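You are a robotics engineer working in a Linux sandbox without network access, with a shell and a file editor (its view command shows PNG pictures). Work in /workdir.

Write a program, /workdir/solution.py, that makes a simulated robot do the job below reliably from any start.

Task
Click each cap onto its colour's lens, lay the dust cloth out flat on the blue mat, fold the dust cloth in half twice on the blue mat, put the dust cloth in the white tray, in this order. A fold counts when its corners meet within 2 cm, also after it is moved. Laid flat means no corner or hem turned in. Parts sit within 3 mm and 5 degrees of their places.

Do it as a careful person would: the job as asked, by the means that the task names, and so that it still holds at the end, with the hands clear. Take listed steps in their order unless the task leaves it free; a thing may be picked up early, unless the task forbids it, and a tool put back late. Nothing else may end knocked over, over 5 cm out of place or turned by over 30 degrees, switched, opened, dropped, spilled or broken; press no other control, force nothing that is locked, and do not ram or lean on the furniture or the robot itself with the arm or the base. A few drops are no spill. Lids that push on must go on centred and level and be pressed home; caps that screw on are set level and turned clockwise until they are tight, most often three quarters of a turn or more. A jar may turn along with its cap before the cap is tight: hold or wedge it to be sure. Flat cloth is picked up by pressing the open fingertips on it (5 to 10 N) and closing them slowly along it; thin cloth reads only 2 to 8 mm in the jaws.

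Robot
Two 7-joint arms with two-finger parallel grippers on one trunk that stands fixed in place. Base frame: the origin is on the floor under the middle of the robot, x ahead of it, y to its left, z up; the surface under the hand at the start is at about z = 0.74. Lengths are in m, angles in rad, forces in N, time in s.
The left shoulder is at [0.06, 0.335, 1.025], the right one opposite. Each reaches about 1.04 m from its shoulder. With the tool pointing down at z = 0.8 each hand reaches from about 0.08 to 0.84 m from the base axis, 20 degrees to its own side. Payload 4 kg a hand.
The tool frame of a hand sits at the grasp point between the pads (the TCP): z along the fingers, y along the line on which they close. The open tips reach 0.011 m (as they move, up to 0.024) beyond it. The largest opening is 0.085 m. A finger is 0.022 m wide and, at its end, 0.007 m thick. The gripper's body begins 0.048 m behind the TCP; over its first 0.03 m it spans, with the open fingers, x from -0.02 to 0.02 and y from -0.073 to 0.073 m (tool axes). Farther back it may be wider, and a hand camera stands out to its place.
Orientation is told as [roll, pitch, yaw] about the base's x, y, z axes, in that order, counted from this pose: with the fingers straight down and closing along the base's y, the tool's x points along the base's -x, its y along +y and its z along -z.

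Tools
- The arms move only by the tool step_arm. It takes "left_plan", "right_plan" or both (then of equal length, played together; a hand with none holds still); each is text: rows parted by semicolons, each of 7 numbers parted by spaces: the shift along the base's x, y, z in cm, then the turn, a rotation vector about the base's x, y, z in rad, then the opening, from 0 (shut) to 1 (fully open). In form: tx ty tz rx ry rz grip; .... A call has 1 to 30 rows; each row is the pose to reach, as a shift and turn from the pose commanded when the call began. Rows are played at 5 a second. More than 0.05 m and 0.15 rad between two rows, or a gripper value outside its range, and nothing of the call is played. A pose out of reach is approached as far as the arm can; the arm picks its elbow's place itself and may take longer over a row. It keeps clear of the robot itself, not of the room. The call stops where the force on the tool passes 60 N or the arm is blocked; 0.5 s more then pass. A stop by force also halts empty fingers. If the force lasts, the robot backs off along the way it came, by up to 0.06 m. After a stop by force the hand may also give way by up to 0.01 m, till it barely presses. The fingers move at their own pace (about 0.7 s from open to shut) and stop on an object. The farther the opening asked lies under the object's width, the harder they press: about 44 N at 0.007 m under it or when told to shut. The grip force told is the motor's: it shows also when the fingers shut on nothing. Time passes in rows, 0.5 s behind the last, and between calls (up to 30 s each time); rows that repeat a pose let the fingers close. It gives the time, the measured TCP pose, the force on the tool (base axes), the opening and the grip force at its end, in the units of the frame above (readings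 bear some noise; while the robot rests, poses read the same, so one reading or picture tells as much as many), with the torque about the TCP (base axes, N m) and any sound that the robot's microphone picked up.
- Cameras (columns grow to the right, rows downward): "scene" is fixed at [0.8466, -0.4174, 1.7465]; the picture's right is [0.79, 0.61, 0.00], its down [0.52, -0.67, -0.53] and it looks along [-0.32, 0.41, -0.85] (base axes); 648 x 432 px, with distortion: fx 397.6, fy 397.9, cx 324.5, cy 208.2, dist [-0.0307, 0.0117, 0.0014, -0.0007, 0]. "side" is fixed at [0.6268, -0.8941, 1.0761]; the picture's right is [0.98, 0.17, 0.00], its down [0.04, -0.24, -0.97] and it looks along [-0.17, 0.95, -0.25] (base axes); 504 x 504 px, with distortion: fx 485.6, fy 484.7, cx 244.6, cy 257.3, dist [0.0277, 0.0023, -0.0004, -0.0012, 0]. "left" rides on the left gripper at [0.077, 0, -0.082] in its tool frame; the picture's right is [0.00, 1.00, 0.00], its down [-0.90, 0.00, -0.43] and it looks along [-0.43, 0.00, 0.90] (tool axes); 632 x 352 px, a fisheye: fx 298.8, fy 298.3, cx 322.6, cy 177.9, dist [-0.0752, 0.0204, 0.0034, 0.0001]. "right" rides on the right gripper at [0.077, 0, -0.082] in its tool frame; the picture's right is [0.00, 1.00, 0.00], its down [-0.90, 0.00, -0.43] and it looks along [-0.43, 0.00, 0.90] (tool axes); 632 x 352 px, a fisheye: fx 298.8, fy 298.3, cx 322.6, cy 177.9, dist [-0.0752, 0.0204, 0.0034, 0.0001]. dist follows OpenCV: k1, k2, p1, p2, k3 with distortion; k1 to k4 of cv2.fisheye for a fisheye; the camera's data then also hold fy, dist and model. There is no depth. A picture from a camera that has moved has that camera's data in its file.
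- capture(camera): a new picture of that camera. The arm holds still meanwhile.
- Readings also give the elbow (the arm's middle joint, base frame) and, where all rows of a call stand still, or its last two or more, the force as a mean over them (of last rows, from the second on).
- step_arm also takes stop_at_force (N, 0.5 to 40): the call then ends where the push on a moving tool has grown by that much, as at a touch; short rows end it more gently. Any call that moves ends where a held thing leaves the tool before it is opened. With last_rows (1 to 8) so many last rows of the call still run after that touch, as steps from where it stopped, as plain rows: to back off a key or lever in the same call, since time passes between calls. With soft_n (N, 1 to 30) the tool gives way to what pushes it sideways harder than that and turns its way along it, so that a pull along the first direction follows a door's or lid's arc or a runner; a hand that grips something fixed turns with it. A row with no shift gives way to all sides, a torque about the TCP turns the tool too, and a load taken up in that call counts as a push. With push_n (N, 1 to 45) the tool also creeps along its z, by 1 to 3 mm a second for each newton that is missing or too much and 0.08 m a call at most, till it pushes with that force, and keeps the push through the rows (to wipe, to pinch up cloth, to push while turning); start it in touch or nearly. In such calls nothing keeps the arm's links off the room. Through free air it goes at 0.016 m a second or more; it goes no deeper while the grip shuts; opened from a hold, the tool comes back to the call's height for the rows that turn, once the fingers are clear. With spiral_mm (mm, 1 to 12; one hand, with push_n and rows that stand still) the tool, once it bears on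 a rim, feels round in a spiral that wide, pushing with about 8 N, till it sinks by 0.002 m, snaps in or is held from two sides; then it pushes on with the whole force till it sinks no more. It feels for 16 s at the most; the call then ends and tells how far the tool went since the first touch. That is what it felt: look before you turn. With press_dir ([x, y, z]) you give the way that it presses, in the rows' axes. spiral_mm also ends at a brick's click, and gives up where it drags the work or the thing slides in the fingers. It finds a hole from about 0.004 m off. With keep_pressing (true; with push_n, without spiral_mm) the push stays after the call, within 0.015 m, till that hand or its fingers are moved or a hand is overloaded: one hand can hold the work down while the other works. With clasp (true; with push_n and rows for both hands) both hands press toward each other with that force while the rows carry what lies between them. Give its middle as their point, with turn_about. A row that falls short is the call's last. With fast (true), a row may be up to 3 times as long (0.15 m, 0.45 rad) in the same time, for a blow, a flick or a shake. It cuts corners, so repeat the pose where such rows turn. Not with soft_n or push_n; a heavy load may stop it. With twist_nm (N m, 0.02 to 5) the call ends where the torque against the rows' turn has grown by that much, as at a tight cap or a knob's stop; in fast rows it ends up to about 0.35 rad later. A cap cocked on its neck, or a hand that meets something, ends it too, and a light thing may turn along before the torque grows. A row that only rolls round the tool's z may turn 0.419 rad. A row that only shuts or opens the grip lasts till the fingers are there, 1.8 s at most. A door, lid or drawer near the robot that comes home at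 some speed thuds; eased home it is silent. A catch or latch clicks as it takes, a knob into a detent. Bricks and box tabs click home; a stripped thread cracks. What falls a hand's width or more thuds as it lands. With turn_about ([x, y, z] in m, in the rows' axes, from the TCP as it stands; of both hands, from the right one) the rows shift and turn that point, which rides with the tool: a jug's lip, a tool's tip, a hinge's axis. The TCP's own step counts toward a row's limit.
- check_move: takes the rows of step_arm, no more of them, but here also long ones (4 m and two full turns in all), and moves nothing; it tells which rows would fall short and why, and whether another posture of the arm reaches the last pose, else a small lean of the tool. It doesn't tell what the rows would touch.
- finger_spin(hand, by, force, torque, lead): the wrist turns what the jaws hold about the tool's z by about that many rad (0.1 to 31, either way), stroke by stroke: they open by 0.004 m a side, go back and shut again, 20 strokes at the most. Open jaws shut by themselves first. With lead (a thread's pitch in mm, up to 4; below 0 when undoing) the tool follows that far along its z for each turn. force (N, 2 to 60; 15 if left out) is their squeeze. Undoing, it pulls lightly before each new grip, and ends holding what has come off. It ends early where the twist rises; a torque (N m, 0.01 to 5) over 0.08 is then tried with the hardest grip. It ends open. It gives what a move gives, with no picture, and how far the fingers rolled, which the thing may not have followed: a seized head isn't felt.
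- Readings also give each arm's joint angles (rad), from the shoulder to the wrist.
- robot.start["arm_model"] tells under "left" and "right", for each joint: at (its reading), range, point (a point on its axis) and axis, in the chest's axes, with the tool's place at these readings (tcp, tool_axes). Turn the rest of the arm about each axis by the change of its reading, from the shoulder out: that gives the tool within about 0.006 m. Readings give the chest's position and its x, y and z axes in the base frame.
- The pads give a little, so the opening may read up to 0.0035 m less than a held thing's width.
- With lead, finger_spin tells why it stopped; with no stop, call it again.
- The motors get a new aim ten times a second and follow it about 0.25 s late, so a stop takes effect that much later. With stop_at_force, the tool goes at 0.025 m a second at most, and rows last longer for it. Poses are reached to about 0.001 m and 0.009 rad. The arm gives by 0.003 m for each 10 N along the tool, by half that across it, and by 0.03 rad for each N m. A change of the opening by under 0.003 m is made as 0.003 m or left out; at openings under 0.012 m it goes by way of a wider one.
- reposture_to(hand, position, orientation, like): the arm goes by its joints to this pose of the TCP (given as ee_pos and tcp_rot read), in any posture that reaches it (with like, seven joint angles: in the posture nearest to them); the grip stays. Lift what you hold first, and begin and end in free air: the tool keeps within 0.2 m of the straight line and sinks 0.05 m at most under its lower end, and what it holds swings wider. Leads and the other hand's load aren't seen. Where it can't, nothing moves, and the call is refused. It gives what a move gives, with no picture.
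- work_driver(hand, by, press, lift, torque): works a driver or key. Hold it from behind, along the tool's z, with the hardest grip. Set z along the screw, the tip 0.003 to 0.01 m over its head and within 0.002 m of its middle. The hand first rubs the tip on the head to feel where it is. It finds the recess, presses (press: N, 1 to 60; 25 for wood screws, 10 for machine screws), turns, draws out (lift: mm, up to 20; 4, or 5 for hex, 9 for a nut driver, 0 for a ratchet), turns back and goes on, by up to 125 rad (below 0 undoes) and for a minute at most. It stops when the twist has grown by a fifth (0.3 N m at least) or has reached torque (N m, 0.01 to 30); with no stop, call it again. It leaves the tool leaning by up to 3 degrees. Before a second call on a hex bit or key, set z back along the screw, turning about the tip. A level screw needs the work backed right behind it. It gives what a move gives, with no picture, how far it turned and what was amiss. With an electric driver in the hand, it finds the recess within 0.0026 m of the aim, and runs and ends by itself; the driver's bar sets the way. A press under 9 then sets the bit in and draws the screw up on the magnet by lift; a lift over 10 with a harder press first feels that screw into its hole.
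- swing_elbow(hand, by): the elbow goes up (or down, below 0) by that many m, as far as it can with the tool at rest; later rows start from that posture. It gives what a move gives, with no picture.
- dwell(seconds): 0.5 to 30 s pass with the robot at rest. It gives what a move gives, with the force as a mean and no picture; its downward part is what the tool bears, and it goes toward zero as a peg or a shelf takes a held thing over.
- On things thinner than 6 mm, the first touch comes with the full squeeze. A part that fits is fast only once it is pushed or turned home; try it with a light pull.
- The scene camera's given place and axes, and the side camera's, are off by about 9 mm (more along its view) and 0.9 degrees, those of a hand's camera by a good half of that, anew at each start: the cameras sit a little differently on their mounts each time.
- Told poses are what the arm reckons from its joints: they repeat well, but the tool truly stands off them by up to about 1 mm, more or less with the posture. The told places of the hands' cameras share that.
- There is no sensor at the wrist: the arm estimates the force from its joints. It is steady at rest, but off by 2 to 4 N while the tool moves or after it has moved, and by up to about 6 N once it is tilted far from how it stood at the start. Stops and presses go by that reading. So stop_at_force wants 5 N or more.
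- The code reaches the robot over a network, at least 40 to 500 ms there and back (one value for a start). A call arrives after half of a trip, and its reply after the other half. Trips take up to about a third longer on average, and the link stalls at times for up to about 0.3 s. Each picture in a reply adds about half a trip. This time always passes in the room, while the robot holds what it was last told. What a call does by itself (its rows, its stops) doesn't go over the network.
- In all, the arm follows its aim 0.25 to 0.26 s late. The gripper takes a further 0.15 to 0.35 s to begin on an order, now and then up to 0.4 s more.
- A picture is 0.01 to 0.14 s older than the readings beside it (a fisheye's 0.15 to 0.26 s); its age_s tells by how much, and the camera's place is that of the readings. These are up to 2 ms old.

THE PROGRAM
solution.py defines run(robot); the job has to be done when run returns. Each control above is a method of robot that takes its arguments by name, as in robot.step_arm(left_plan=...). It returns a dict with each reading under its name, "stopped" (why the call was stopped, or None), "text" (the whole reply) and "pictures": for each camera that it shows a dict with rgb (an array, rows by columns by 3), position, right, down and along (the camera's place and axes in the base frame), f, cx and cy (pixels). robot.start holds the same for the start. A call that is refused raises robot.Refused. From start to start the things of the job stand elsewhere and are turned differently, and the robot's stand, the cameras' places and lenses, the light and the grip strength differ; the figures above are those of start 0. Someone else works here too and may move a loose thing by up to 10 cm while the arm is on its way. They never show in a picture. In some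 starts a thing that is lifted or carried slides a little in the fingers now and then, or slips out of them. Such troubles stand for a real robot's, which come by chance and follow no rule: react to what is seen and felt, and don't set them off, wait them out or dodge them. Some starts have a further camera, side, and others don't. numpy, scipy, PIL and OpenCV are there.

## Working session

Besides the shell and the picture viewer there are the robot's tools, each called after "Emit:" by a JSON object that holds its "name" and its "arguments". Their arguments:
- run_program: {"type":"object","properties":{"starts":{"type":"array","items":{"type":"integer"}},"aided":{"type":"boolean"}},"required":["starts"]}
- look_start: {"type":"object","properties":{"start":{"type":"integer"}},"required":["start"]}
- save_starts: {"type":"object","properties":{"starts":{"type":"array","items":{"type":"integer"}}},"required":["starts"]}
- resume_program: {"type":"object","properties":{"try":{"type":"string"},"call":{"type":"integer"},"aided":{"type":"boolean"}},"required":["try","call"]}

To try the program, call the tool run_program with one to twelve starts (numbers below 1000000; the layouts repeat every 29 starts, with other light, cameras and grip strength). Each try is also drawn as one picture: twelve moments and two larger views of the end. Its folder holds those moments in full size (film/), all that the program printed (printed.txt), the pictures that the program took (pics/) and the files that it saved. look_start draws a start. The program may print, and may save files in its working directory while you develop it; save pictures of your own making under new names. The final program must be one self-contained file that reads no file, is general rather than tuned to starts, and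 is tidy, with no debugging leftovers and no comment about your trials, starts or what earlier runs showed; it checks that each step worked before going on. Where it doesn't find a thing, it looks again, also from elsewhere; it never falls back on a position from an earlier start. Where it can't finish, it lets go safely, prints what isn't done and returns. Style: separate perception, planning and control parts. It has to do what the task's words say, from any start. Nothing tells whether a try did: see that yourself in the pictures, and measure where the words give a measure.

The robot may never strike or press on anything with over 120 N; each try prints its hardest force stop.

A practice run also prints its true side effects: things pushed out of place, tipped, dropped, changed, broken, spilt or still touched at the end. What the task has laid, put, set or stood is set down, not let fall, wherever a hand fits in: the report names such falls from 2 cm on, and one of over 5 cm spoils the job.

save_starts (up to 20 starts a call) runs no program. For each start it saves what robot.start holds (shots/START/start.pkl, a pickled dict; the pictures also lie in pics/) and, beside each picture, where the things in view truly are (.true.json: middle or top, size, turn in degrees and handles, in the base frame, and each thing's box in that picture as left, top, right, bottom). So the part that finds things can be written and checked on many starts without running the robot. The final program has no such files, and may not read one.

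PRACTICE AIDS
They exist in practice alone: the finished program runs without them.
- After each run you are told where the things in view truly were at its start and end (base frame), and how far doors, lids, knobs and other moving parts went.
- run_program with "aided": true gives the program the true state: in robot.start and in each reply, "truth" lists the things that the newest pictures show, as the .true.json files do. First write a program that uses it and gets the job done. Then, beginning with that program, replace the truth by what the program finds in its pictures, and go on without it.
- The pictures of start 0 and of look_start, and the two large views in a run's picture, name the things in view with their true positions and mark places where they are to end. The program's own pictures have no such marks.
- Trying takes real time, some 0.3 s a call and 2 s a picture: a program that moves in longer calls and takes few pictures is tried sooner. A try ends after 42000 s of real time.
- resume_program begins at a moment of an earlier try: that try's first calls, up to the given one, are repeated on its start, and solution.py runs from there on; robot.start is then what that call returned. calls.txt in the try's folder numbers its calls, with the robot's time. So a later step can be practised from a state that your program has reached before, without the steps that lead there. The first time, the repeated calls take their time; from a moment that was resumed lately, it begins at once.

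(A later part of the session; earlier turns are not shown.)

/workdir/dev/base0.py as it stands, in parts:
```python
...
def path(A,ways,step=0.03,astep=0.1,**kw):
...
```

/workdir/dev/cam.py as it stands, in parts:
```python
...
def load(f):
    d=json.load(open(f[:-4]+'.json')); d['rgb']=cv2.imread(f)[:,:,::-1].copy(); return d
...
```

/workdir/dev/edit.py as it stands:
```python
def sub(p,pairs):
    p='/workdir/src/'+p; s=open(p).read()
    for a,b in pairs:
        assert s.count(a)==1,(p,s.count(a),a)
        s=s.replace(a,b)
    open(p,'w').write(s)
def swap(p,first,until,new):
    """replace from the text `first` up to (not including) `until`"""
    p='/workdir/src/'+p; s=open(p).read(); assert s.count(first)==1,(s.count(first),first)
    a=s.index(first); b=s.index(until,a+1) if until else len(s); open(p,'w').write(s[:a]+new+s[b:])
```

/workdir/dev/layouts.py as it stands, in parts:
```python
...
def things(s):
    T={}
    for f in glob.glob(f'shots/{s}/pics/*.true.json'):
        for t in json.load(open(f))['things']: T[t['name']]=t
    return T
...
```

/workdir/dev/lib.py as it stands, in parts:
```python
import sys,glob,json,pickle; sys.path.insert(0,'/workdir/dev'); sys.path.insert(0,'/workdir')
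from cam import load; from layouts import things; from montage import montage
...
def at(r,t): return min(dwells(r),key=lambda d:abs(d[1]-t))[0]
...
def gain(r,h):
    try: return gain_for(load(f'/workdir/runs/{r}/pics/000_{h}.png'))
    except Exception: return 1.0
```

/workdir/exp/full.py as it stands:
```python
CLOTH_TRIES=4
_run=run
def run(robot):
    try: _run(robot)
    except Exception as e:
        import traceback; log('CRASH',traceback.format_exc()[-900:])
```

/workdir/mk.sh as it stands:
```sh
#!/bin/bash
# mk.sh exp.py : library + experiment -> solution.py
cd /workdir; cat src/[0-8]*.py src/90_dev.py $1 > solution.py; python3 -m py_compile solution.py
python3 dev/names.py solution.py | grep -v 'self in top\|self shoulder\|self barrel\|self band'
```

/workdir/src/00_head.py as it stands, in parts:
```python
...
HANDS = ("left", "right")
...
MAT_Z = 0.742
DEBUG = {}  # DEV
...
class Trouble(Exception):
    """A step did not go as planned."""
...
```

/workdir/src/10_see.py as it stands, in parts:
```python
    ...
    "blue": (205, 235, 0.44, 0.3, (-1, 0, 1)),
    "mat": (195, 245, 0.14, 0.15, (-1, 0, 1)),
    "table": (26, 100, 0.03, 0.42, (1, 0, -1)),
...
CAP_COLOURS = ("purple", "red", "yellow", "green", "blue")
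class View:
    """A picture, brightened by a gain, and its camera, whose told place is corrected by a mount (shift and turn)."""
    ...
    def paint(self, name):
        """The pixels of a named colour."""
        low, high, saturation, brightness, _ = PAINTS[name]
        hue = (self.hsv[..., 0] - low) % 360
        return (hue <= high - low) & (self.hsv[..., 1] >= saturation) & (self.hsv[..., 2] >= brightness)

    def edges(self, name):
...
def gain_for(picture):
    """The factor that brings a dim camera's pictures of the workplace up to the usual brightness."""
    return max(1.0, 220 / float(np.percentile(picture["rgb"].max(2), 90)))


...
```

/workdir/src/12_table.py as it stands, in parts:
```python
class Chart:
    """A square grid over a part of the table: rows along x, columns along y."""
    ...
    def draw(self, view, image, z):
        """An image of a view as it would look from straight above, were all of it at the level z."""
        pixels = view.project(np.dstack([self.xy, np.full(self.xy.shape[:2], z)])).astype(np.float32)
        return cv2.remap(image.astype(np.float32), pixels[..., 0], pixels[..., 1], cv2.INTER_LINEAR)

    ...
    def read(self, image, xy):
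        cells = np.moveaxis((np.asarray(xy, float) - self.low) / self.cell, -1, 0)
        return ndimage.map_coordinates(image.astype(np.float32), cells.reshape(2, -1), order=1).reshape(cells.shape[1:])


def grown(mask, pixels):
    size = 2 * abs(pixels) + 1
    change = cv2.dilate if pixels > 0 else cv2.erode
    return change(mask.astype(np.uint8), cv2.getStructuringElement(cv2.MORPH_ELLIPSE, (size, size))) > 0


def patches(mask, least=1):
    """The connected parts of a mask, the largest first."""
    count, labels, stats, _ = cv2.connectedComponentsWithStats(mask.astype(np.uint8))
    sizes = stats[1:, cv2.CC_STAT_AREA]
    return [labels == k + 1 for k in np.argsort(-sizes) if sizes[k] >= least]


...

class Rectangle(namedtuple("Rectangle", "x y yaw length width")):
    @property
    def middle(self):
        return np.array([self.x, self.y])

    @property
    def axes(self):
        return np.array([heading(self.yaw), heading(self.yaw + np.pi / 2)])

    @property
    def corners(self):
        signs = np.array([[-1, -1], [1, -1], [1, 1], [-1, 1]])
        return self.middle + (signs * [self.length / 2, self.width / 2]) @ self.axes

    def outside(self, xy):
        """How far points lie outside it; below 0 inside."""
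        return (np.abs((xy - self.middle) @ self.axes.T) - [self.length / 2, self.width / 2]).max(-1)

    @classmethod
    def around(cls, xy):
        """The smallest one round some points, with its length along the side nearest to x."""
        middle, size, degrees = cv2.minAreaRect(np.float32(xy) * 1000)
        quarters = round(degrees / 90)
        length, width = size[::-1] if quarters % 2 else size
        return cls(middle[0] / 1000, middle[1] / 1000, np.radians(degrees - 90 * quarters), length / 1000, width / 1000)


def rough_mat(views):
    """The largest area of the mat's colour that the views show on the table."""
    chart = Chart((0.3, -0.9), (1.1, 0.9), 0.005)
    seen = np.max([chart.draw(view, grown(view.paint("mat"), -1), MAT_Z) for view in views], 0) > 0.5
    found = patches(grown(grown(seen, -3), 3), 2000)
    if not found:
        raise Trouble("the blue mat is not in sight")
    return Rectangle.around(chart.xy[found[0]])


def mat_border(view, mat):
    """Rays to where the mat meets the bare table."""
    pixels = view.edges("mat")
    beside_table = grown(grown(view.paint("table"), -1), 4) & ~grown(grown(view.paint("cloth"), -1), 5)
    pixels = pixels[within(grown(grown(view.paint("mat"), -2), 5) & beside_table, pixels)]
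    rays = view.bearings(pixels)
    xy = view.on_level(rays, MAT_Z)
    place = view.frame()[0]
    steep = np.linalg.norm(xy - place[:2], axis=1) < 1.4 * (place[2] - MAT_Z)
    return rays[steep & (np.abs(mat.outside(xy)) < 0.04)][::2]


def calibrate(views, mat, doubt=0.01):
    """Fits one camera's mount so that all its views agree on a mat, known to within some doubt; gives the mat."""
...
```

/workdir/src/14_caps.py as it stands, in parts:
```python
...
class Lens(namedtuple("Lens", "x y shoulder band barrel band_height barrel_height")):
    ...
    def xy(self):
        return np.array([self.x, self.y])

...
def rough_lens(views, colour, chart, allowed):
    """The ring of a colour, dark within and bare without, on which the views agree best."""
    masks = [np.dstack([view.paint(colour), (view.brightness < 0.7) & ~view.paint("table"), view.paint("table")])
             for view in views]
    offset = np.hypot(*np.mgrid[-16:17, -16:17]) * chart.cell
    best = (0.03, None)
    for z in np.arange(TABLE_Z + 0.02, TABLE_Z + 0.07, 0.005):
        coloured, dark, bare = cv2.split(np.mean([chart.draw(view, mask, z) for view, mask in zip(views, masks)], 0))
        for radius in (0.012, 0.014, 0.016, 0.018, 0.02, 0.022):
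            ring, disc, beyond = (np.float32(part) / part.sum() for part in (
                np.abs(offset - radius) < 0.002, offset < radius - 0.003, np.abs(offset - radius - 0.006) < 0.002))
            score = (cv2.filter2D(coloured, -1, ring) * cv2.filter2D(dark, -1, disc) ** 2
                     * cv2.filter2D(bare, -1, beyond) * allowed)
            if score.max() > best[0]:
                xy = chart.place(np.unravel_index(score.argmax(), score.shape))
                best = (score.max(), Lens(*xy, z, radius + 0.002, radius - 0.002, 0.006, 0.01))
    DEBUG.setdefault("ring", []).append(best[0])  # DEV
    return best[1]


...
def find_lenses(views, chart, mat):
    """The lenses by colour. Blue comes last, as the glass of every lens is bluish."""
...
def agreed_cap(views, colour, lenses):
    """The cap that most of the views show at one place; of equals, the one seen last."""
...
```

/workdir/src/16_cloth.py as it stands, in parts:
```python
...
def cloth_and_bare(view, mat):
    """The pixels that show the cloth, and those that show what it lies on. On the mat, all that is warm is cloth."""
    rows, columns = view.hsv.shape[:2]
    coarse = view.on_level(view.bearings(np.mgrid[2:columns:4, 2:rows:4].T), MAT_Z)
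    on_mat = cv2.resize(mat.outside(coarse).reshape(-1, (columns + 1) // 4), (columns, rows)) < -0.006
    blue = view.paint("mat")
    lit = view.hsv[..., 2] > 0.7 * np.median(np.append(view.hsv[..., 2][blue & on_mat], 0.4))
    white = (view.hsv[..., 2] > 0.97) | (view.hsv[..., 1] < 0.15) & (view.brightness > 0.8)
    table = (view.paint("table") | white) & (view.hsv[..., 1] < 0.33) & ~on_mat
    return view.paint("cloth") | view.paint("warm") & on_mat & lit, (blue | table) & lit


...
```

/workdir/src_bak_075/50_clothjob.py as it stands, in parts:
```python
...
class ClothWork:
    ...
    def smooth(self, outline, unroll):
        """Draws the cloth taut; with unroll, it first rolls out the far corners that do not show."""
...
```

```bash
cd /workdir; cat > dev/t9.py <<'P'
"""lens/cap finding on stored surveys: best ring score and runner-up"""
from lib import *
import os
from multiprocessing import Pool
X=dict(zip(CAP_COLOURS,(0.503,0.555,0.611,0.67,0.733)))
def one(D):
    r=D.split('/')[-1]; s=int(D.split('start')[1]); T=things(s%29); mt=T['blue mat']['top']
    fs=sorted(glob.glob(D+'/pics/*right.png'))[:5]
    if len(fs)<5 or not fs[0].endswith('000_right.png'): return None
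    M=np.zeros(6); g=gain(r,'right'); V=[View(load(f),M,g) for f in fs]
    if abs(V[1].told_place[2]-0.99)>0.15: return None
    m=calibrate(V,Rectangle(0.675,mt[1],0,0.457,0.493))
    front,side=m.x-m.length/2,m.y-m.width/2; chart=Chart((front-0.03,side-0.4),(front+0.44,side+0.03),0.002)
    DEBUG['ring']=[]; L=find_lenses(V[1:],chart,m); best=DEBUG['ring']; DEBUG['ring']=[]
    allowed=m.outside(chart.xy)>0.015
    for c in CAP_COLOURS:
        allowed=allowed&(np.linalg.norm(chart.xy-[X[c],mt[1]-0.31],axis=2)>0.035); rough_lens(V[1:],c,chart,allowed)
    err=max(np.linalg.norm(L[c].xy-[X[c],mt[1]-0.31]) if c in L else 9 for c in CAP_COLOURS)
    caps=[agreed_cap(V[1:],c,list(L.values())) for c in CAP_COLOURS]
    ce=[9 if k is None else np.linalg.norm(k.xy-T[c+' lens cap']['centre'][:2]) for c,k in zip(CAP_COLOURS,caps)]
    return '%s g%.2f err %.1f ring %s second %s caps %s'%(r,g,1000*err,np.int32(np.array(best)*100),np.int32(np.array(DEBUG['ring'])*100),np.int32(np.array(ce)*1000))
if __name__=='__main__':
    os.chdir('/workdir'); seen={}
    for D in sorted(glob.glob('/workdir/runs/*_start*')):
        if int(D.split('/')[-1][:3])>=41 and os.path.exists(D+'/pics/000_right.png') and len(glob.glob(D+'/pics/*right.png'))>=5 and 'reposture' not in open(D+'/calls.txt').readline()[:0]:
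            L=open(D+'/calls.txt').read().split('\n')
            if len(L)>16 and float(L[0].split()[1])<20: seen.setdefault(int(D.split('start')[1]),D)
    ds=[seen[k] for k in sorted(seen) if len(sys.argv)<2 or str(k) in sys.argv[1:]]
    for o in Pool(2).imap(one,ds):
        if o: print(o,flush=True)
P
python3 - <<'P'
import sys; sys.path.insert(0,'/workdir/dev')
from edit import *
sub('14_caps.py',[('''    masks = [np.dstack([view.paint(colour), (view.brightness < 0.7) & ~view.paint("table"), view.paint("table")])
             for view in views]
''','''    masks = [np.dstack([painted, (view.brightness < 0.7) & ~table & ~painted, table])
             for view in views for painted, table in [(view.paint(colour), view.paint("table"))]]
''')])
P
cd dev; time OMP_NUM_THREADS=1 python3 t9.py
```

```text
041_start0 g1.04 err 1.9 ring [35 43 63 35 14] second [3 3 3 3 3] caps [2 2 2 2 2]
041_start1 g1.07 err 2.4 ring [35 49 54 29  9] second [3 3 3 3 3] caps [1 1 2 0 1]
041_start2 g1.03 err 15.9 ring [31 45 59 33  6] second [3 3 3 3 3] caps [2 1 2 1 2]
041_start3 g1.01 err 1.8 ring [36 46 55 24 13] second [3 3 3 3 3] caps [0 0 0 1 1]
072_start4 g1.00 err 0.8 ring [35 48 50 27  7] second [3 3 3 3 3] caps [0 0 0 0 0]
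041_start5 g1.00 err 2.2 ring [31 42 51 26 15] second [3 3 7 3 3] caps [1 1 1 2 2]
072_start6 g1.07 err 1.8 ring [38 43 44 25 17] second [3 3 4 3 3] caps [2 1 1 2 1]
041_start7 g1.05 err 0.8 ring [34 50 52 33  6] second [3 3 3 3 3] caps [0 0 0 0 0]
041_start8 g1.11 err 1.0 ring [37 48 56 23 16] second [3 3 8 3 3] caps [0 0 0 1 0]
049_start9 g1.13 err 2.4 ring [32 43 48 26 10] second [3 3 4 3 3] caps [   1    0    1    1 9000]
041_start10 g1.00 err 2.1 ring [32 45 60 33 13] second [3 3 3 3 3] caps [1 1 1 1 1]
041_start11 g1.05 err 0.9 ring [34 49 68 46  6] second [3 3 3 3 3] caps [1 0 1 0 0]
047_start12 g1.13 err 2.2 ring [37 45 36 23 13] second [4 3 5 3 3] caps [1 2 1 2 1]
074_start13 g1.00 err 1.6 ring [33 44 53 33 16] second [3 3 6 3 3] caps [1 0 0 1 0]
041_start14 g1.15 err 0.7 ring [35 51 48 22 17] second [3 3 5 3 3] caps [1 1 1 0 1]
091_start15 g1.04 err 2.1 ring [31 38 50 19 14] second [3 3 3 3 3] caps [2 3 2 3 2]
041_start16 g1.00 err 2.4 ring [27 41 61 23 13] second [3 3 3 3 3] caps [1 1 1 2 1]
074_start17 g1.00 err 1.7 ring [28 48 63 41 10] second [3 3 3 3 3] caps [0 0 1 0 1]
047_start18 g1.00 err 1.2 ring [29 40 53 17 19] second [3 3 5 3 3] caps [0 1 1 1 1]
089_start19 g1.12 err 2.0 ring [31 42 49 23 11] second [3 3 3 3 3] caps [1 1 0 1 0]
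047_start20 g1.14 err 1.3 ring [38 46 57 29  9] second [3 3 4 3 3] caps [0 0 1 0 1]
074_start21 g1.00 err 1.6 ring [36 48 50 36 11] second [3 3 4 3 3] caps [0 1 1 0 1]
122_start23 g1.05 err 2.2 ring [31 42 48 25 12] second [3 3 4 3 3] caps [1 1 1 1 0]
160_start24 g1.00 err 2.0 ring [36 48 44 26 12] second [3 3 3 3 3] caps [2 1 1 1 0]
047_start25 g1.08 err 1.0 ring [39 46 55 32 14] second [3 3 6 3 3] caps [0 0 0 0 0]
122_start26 g1.00 err 2.1 ring [34 40 52 24 18] second [3 3 7 3 3] caps [1 1 0 0 0]
160_start27 g1.00 err 1.1 ring [42 46 52 35 23] second [3 3 3 3 3] caps [1 1 1 0 0]
041_start30 g1.10 err 1.1 ring [35 43 47 28 15] second [3 3 8 3 3] caps [1 0 1 0 0]
162_start41 g1.05 err 1.6 ring [35 47 50 38 16] second [3 3 3 3 3] caps [0 0 0 0 0]
162_start48 g1.04 err 1.3 ring [41 47 47 39 18] second [3 3 3 3 3] caps [0 0 0 1 1]
162_start61 g1.00 err 1.9 ring [31 39 27 16 14] second [ 4  3 10  3  3] caps [2 2 2 1 2]
162_start72 g1.00 err 1.6 ring [41 46 47 26 17] second [3 3 3 3 3] caps [1 2 2 1 1]
162_start89 g1.00 err 2.8 ring [37 42 49 22  8] second [3 3 4 3 3] caps [1 2 2 3 2]
162_start95 g1.61 err 1.9 ring [24 36 55 29  8] second [3 3 4 3 3] caps [1 0 0 1 0]
162_start104 g1.00 err 1.5 ring [24 43 57 33  7] second [3 3 3 3 3] caps [0 0 1 0 0]
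162_start111 g1.00 err 1.3 ring [37 46 47 24 16] second [3 3 3 3 3] caps [0 1 0 0 0]
162_start122 g1.12 err 1.5 ring [36 40 46 20 12] second [4 3 4 3 3] caps [0 0 1 0 1]
162_start137 g1.00 err 1.8 ring [38 44 47 31 18] second [3 3 3 3 3] caps [1 1 1 1 0]
162_start143 g1.00 err 2.2 ring [27 37 56 37 14] second [3 3 3 3 3] caps [2 2 0 2 1]
162_start154 g1.00 err 1.4 ring [39 44 50 25 10] second [3 3 4 3 3] caps [2 1 1 1 1]
real	2m23.751s
user	4m23.710s
sys	0m17.680s
```

```bash
cd /workdir; python3 - <<'P'
import sys; sys.path.insert(0,'/workdir/dev')
from edit import *
sub('14_caps.py',[('''    masks = [np.dstack([painted, (view.brightness < 0.7) & ~table & ~painted, table])
''','''    masks = [np.dstack([painted, (view.brightness < np.where(painted, 0.55, 0.7)) & ~table, table])
''')])
P
cd dev; time OMP_NUM_THREADS=1 python3 t9.py 1 2 4 7 9 11 20 61 89 95 104 154 15 122
```

```text
041_start1 g1.07 err 2.4 ring [48 55 54 29 22] second [3 3 3 3 3] caps [1 1 2 0 1]
041_start2 g1.03 err 1.9 ring [43 52 59 35 17] second [3 3 3 3 3] caps [2 1 2 1 2]
072_start4 g1.00 err 0.8 ring [49 53 50 27 20] second [3 3 3 3 3] caps [0 0 0 0 0]
041_start7 g1.05 err 0.7 ring [48 57 52 34 22] second [3 3 3 3 3] caps [0 0 0 0 0]
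049_start9 g1.13 err 2.4 ring [45 51 48 28 18] second [3 3 4 3 3] caps [   1    0    1    1 9000]
041_start11 g1.05 err 0.9 ring [43 54 68 49 18] second [3 3 3 3 3] caps [1 0 1 0 0]
091_start15 g1.04 err 2.1 ring [42 48 50 20 18] second [3 3 3 3 3] caps [2 3 2 3 2]
047_start20 g1.14 err 1.3 ring [49 54 57 31 21] second [3 3 4 3 3] caps [0 0 1 0 1]
162_start61 g1.00 err 1.9 ring [41 51 27 16 14] second [ 4  3 10  3  3] caps [2 2 2 1 2]
162_start89 g1.00 err 2.8 ring [43 45 49 23 18] second [3 3 4 3 3] caps [1 2 2 3 2]
162_start95 g1.61 err 1.9 ring [39 44 56 33 20] second [3 3 4 3 3] caps [1 0 0 1 0]
162_start104 g1.00 err 1.5 ring [38 50 58 35 21] second [3 3 3 3 3] caps [0 0 1 0 0]
162_start122 g1.12 err 1.5 ring [46 48 46 22 18] second [6 3 4 3 3] caps [0 0 1 0 1]
162_start154 g1.00 err 1.4 ring [46 47 50 27 25] second [3 3 4 3 3] caps [2 1 1 1 1]
real	0m53.192s
user	1m36.451s
sys	0m7.365s
```

```bash
cd /workdir/dev; sed -e 's/g=gain(r,.right.)/g=float(os.environ["G"])/' t9.py > t9b.py; G=1.65 OMP_NUM_THREADS=1 python3 t9b.py 1 4 61 89 104 154 122 137 2>&1 | tail -12; python3 - <<'P'
from lib import *
for r in ('159_start10','162_start89'):
  for h in HANDS:
    p=load(f'../runs/{r}/pics/000_{h}.png'); v=View(p,np.zeros(6),1); m=v.paint('mat')&(v.hsv[...,1]>0.2); c=v.paint('cloth')
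    print(r,h,np.median(p['rgb'][m],0),np.median(p['rgb'][c],0),np.percentile(p['rgb'][300:,:,1],30))
P
```

```text
041_start1 g1.65 err 2.5 ring [38 58 64 30 13] second [3 3 3 3 3] caps [2 1 2 1 1]
072_start4 g1.65 err 12.1 ring [27 35 47 24  9] second [3 3 3 3 3] caps [2 3 9 7 6]
162_start61 g1.65 err 6.0 ring [10 10 23  4  4] second [3 3 3 3 3] caps [9000    4    0    6 9000]
162_start89 g1.65 err 1.4 ring [36 46 53 25 12] second [3 3 7 3 3] caps [1 2 3 4 3]
162_start104 g1.65 err 8.7 ring [ 8 21 43 19  6] second [3 3 3 3 3] caps [   3    3 9000    1 9000]
162_start122 g1.65 err 1.9 ring [49 52 60 26 22] second [ 3  3 11  3  3] caps [0 0 1 0 1]
162_start137 g1.65 err 1.6 ring [31 33 51 27 15] second [3 3 6 3 3] caps [1 0 1 1 0]
162_start154 g1.65 err 1.9 ring [35 40 62 29 14] second [3 3 4 3 3] caps [1 1 1 2 1]
159_start10 left [185. 230. 255.] [254. 199. 109.] 71.0
159_start10 right [118. 136. 170.] [231. 139.  84.] 43.0
162_start89 left [108. 132. 164.] [200. 125.  71.] 36.0
162_start89 right [106. 124. 153.] [212. 127.  71.] 40.0
```

```bash
cd /workdir; python3 - <<'P'
import sys; sys.path.insert(0,'/workdir/dev')
from edit import *
sub('10_see.py',[('''        """The pixels of a named colour."""''','''        """The pixels of a named colour. Glaring white counts as table, which a bright camera shows so."""'''),
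('''        return (hue <= high - low) & (self.hsv[..., 1] >= saturation) & (self.hsv[..., 2] >= brightness)
''','''        painted = (hue <= high - low) & (self.hsv[..., 1] >= saturation) & (self.hsv[..., 2] >= brightness)
        return painted | (self.smooth.min(2) > 0.93) if name == "table" else painted
'''),('"mat": (195, 245,','"mat": (178, 245,')])
sub('16_cloth.py',[('''    white = (view.hsv[..., 2] > 0.97) | (view.hsv[..., 1] < 0.15) & (view.brightness > 0.8)
''','''    white = (view.hsv[..., 1] < 0.15) & (view.brightness > 0.8)
''')])
P
cd dev;  G=1.65 OMP_NUM_THREADS=1 python3 t9b.py 1 4 61 89 104 154 122 137 2>&1 | tail -12;  python3 - <<'P'
from lib import *
fs=sorted(glob.glob('../runs/162_start61/pics/*right.png'))[1:3]+sorted(glob.glob('../runs/162_start104/pics/*right.png'))[1:3]
ims=[np.uint8(np.clip(cv2.imread(f)*1.65,0,255)) for f in fs]
cv2.imwrite('../v/a.png',np.vstack([np.hstack(ims[:2]),np.hstack(ims[2:])]))
P
```

```text
041_start1 g1.65 err 3.0 ring [35 53 61 32 17] second [3 3 3 3 3] caps [2 1 2 1 1]
072_start4 g1.65 err 0.8 ring [33 40 51 26  9] second [3 3 3 3 3] caps [0 0 1 1 1]
162_start61 g1.65 err 2.4 ring [22 15 31  6  7] second [3 3 3 3 3] caps [9000    3    2    3 9000]
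162_start89 g1.65 err 3.6 ring [39 43 56 24 14] second [3 3 7 3 3] caps [0 1 2 2 2]
162_start104 g1.65 err 1.4 ring [18 26 54 29  8] second [3 3 3 3 3] caps [   0    0 9000    0 9000]
162_start122 g1.65 err 1.8 ring [48 51 61 26 22] second [ 3  3 12  3  3] caps [0 0 1 0 1]
162_start137 g1.65 err 2.2 ring [36 38 64 31 21] second [3 3 7 3 3] caps [1 0 0 1 0]
162_start154 g1.65 err 1.8 ring [40 42 61 29 16] second [3 3 4 3 3] caps [2 1 1 1 1]
```

```bash
cd /workdir; grep "overview\|flat?" runs/162_start48/log.txt | head -12 | cut -c1-200; cd dev; cat top2.py; python3 - <<'P'
from lib import *
r='162_start48'; rows=[]
for t in (323,433):
    v,mat=views(r,at(r,t)); print(gain(r,'left'),gain(r,'right'))
    ims=[]
    for x in v:
        c,b=cloth_and_bare(x,mat); im=x.rgb[:,:,::-1].copy()
        for m,col in ((c,(0,255,0)),(b,(255,0,255))):
            cs=cv2.findContours(np.uint8(m),cv2.RETR_LIST,cv2.CHAIN_APPROX_NONE)[0]; cv2.drawContours(im,cs,-1,col,1)
        ims.append(im)
    rows.append(np.hstack(ims))
cv2.imwrite('../v/a.png',np.vstack(rows))
P
```

```text
 CLOTH overview t260 [575 -207 743] [704 -106 743] [732 238 761] [619 142 743]  open 0.38 top 0.775
flat? False (- - - -) area 0.365
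 CLOTH overview t323 [888 -144 744] [886 145 743] [508 151 743] [511 -147 743]  open 0.99 top 0.759
flat? False (0.20 - - 0.00) area 0.878
 CLOTH overview t400 [837 -153 743] [839 142 743] [462 144 747] [465 -144 744]  open 1.00 top 0.759
flat? False (- 0.26 0.29 -) area 0.969
 CLOTH overview t416 [834 -154 743] [839 141 744] [448 156 743] [447 -128 743]  open 1.00 top 0.756
flat? False (0.39 0.33 0.18 0.30 [380 292] 0.0866) area 0.986
 CLOTH overview t433 [835 -154 743] [838 141 743] [443 149 742] [450 -134 743]  open 1.00 top 0.754
flat? False (0.32 0.34 0.26 0.23 [381 293] 0.0859) area 0.989
 CLOTH overview t464 [488 84 743] [491 184 743] [565 19.0 760] [681 -117 744]  open 0.37 top 0.803
flat? False (- - - -) area 0.370
"""top2.py run:t ... : top views of the mat from the pictures at those times"""
from lib import *
ims=[]
for a in sys.argv[1:]:
    r,t=a.split(':'); r=r.replace('/','_start'); v,mat=views(r,at(r,float(t)))
    ch=Chart(mat.middle-[0.28,0.3],mat.middle+[0.28,0.3],0.0018); d=[ch.draw(x,x.rgb,MAT_Z) for x in v]
    im=d[0] if len(d)<2 else np.where((ch.xy[...,1:]>mat.y),d[0],d[1])
    im=np.uint8(im)[::-1,::-1,::-1].copy(); cv2.putText(im,a,(3,14),0,0.5,(0,0,0),1); ims.append(im[:311,:333])
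ims+=[ims[0]*0]*(-len(ims)%4)
cv2.imwrite('../v/a.png',np.vstack([np.hstack(ims[i:i+4]) for i in range(0,len(ims),4)]))
1.0628019323671498 1.042654028436019
1.0628019323671498 1.042654028436019
```

View /workdir/v/a.png

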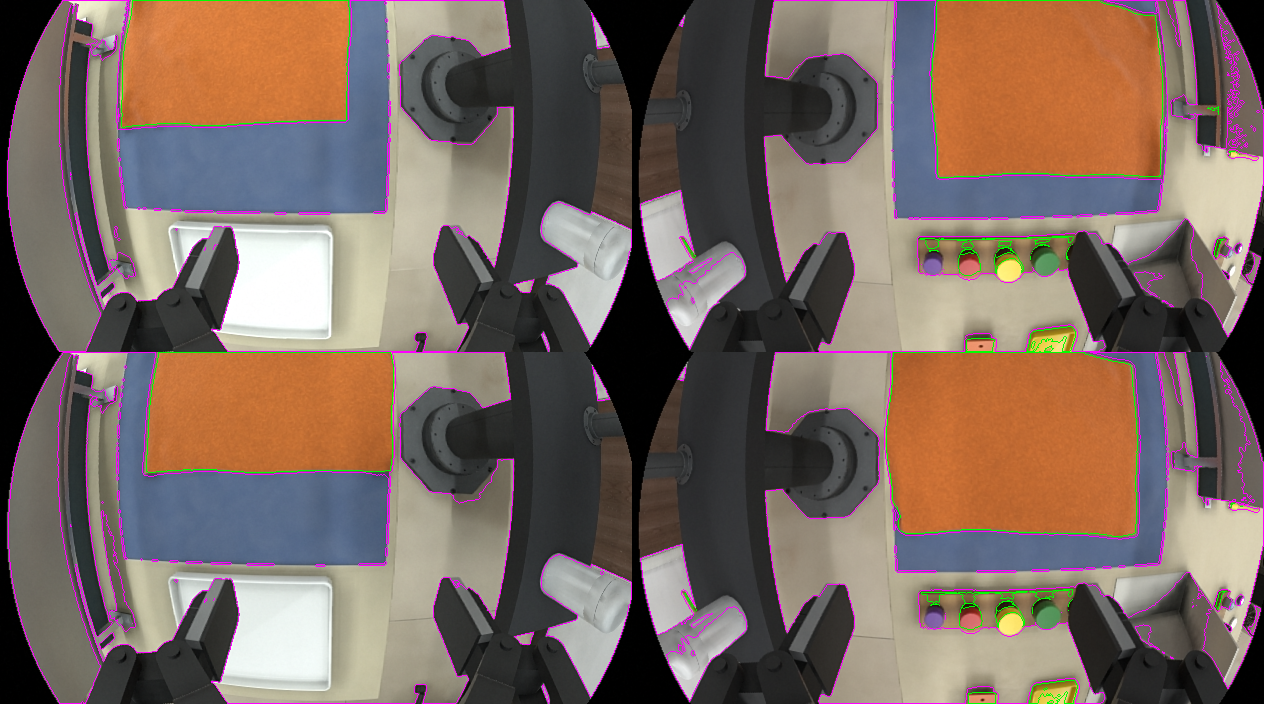

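```bash
cd /workdir/dev; python3 - <<'P'
from lib import *
d=pickle.load(open('../runs/162_start48/site.pkl','rb')); print(np.round(d['mat'],3),{h:np.round(m,3) for h,m in d['mats'].items()},d['edge'],{h:np.round(m,4) for h,m in d['mounts'].items()})
import os
def chk(P,name,mt):
    V=[View(P[h],np.zeros(6),gain_for(P[h])) for h in HANDS]
    try: m=rough_mat(V)
    except Trouble as t: print(name,t); return
    e=np.array(m)-[0.675,mt,0,0.457,0.493]
    if np.abs(e).max()>0.018: print(name,np.round(1000*e))
os.chdir('..'); n=0
for f in sorted(glob.glob('shots/*/start.pkl')):
    s=int(f.split('/')[1]); chk(pickle.load(open(f,'rb'))['pictures'],s,things(s%29)['blue mat']['top'][1]); n+=1
for D in glob.glob('runs/162_*'):
    s=int(D.split('start')[1]); chk({h:load(D+f'/pics/000_{h}.png') for h in HANDS},D,things(s%29)['blue mat']['top'][1]); n+=1
print(n)
ims=[cv2.imread(f'runs/162_start48/pics/000_{h}.png') for h in HANDS]
cv2.imwrite('v/a.png',np.hstack(ims))
P
```

```text
[0.598 0.042 0.    0.304 0.505] {'left': array([ 0.598,  0.039, -0.001,  0.304,  0.498]), 'right': array([0.598, 0.046, 0.001, 0.305, 0.512])} 0.43127753547299996 {'scene': array([0., 0., 0., 0., 0., 0.]), 'right': array([-0.0019,  0.0029,  0.0099,  0.0064, -0.0048, -0.0005]), 'left': array([-0.0065,  0.0013, -0.0005, -0.0008,  0.0062,  0.0011]), 'side': array([0., 0., 0., 0., 0., 0.])}
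200 [ 5. -5.  0. 13. 27.]
214 [  55.    0.    0. -127.    7.]
216 [ 0. -8.  0. 13. 22.]
runs/162_start48 [ -83.   12.    0. -162.   12.]
runs/162_start89 [10. -3. 14. 20. 20.]
77
```

View /workdir/v/a.png

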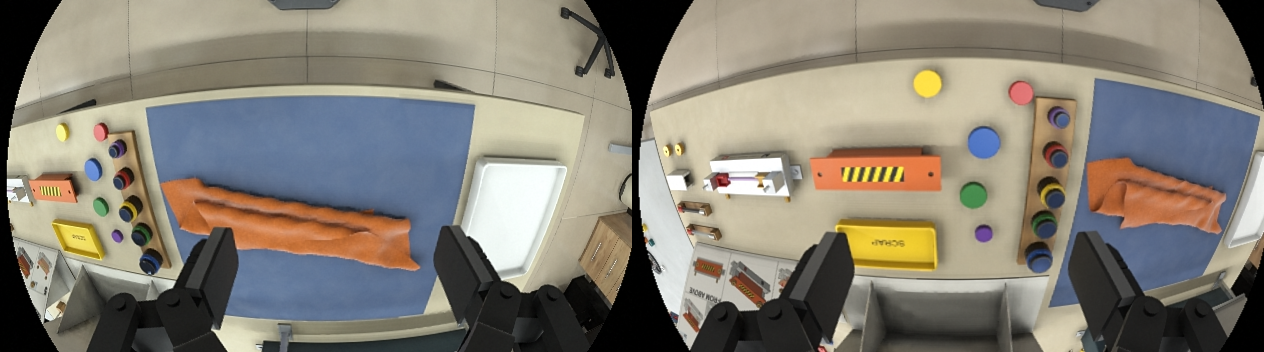

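```bash
cd /workdir; python3 - <<'P'
import sys; sys.path.insert(0,'/workdir/dev')
from edit import *
swap('12_table.py','def rough_mat','def mat_border','''def rough_mat(views):
    """The mat as the views show it on the table, where the cloth may part it in two."""
    chart = Chart((0.3, -0.9), (1.1, 0.9), 0.005)
    seen = np.max([chart.draw(view, grown(view.paint("mat"), -1), MAT_Z) for view in views], 0) > 0.5
    whole, mat = np.zeros_like(seen), None
    for part in patches(grown(grown(seen, -3), 3), 300):
        joined = Rectangle.around(chart.xy[whole | part])
        if np.all(joined[3:] < MAT_SIZE + MAT_PLAY):
            whole, mat = whole | part, joined
    if mat is None or np.any(mat[3:] < MAT_SIZE - MAT_PLAY):
        raise Trouble("the blue mat is not in sight")
    return mat


''')
sub('12_table.py',[('''class Rectangle(namedtuple''','''MAT_SIZE = np.array([0.46, 0.5])
MAT_PLAY = 0.04


class Rectangle(namedtuple''')])
P
cat > dev/t10.py <<'P'
from lib import *
import os
E=[]
def chk(P,name,mt):
    V=[View(P[h],np.zeros(6),gain_for(P[h])) for h in HANDS]
    try: m=rough_mat(V)
    except Trouble as t: print(name,t); return
    e=np.array(m)-[0.675,mt,0,0.46,0.5]; E.append(e)
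    if np.abs(e).max()>0.018: print(name,np.round(1000*e))
os.chdir('/workdir')
for f in sorted(glob.glob('shots/*/start.pkl')):
    s=int(f.split('/')[1]); chk(pickle.load(open(f,'rb'))['pictures'],s,things(s%29)['blue mat']['top'][1])
for D in glob.glob('runs/162_*'):
    s=int(D.split('start')[1]); chk({h:load(D+f'/pics/000_{h}.png') for h in HANDS},D,things(s%29)['blue mat']['top'][1])
print(len(E),np.round(1000*np.mean(E,0)),np.round(1000*np.std(E,0)),np.round(1000*np.min(E,0)),np.round(1000*np.max(E,0)))
P
cd dev; python3 t10.py
```

```text
19 [ -5.  -5.   0. -20. -10.]
200 [ 5. -5.  0. 10. 20.]
24 [-10.  -8.   0. -20.  -5.]
31 [  0.  -5.   0. -20.  -0.]
35 [-10.  -5.  -0. -10. -20.]
7 [-15. -12.   0. -20.  -5.]
77 [-1. -2. -1. -4. -4.] [6. 4. 5. 8. 7.] [-15. -12. -18. -20. -20.] [17. 12. 14. 17. 20.]
```

```bash
cd /workdir; sed -i 's/^MAT_PLAY = 0.04/MAT_PLAY = 0.05/' src/12_table.py; ./mk.sh exp/full.py
```

```text
(no output)
```

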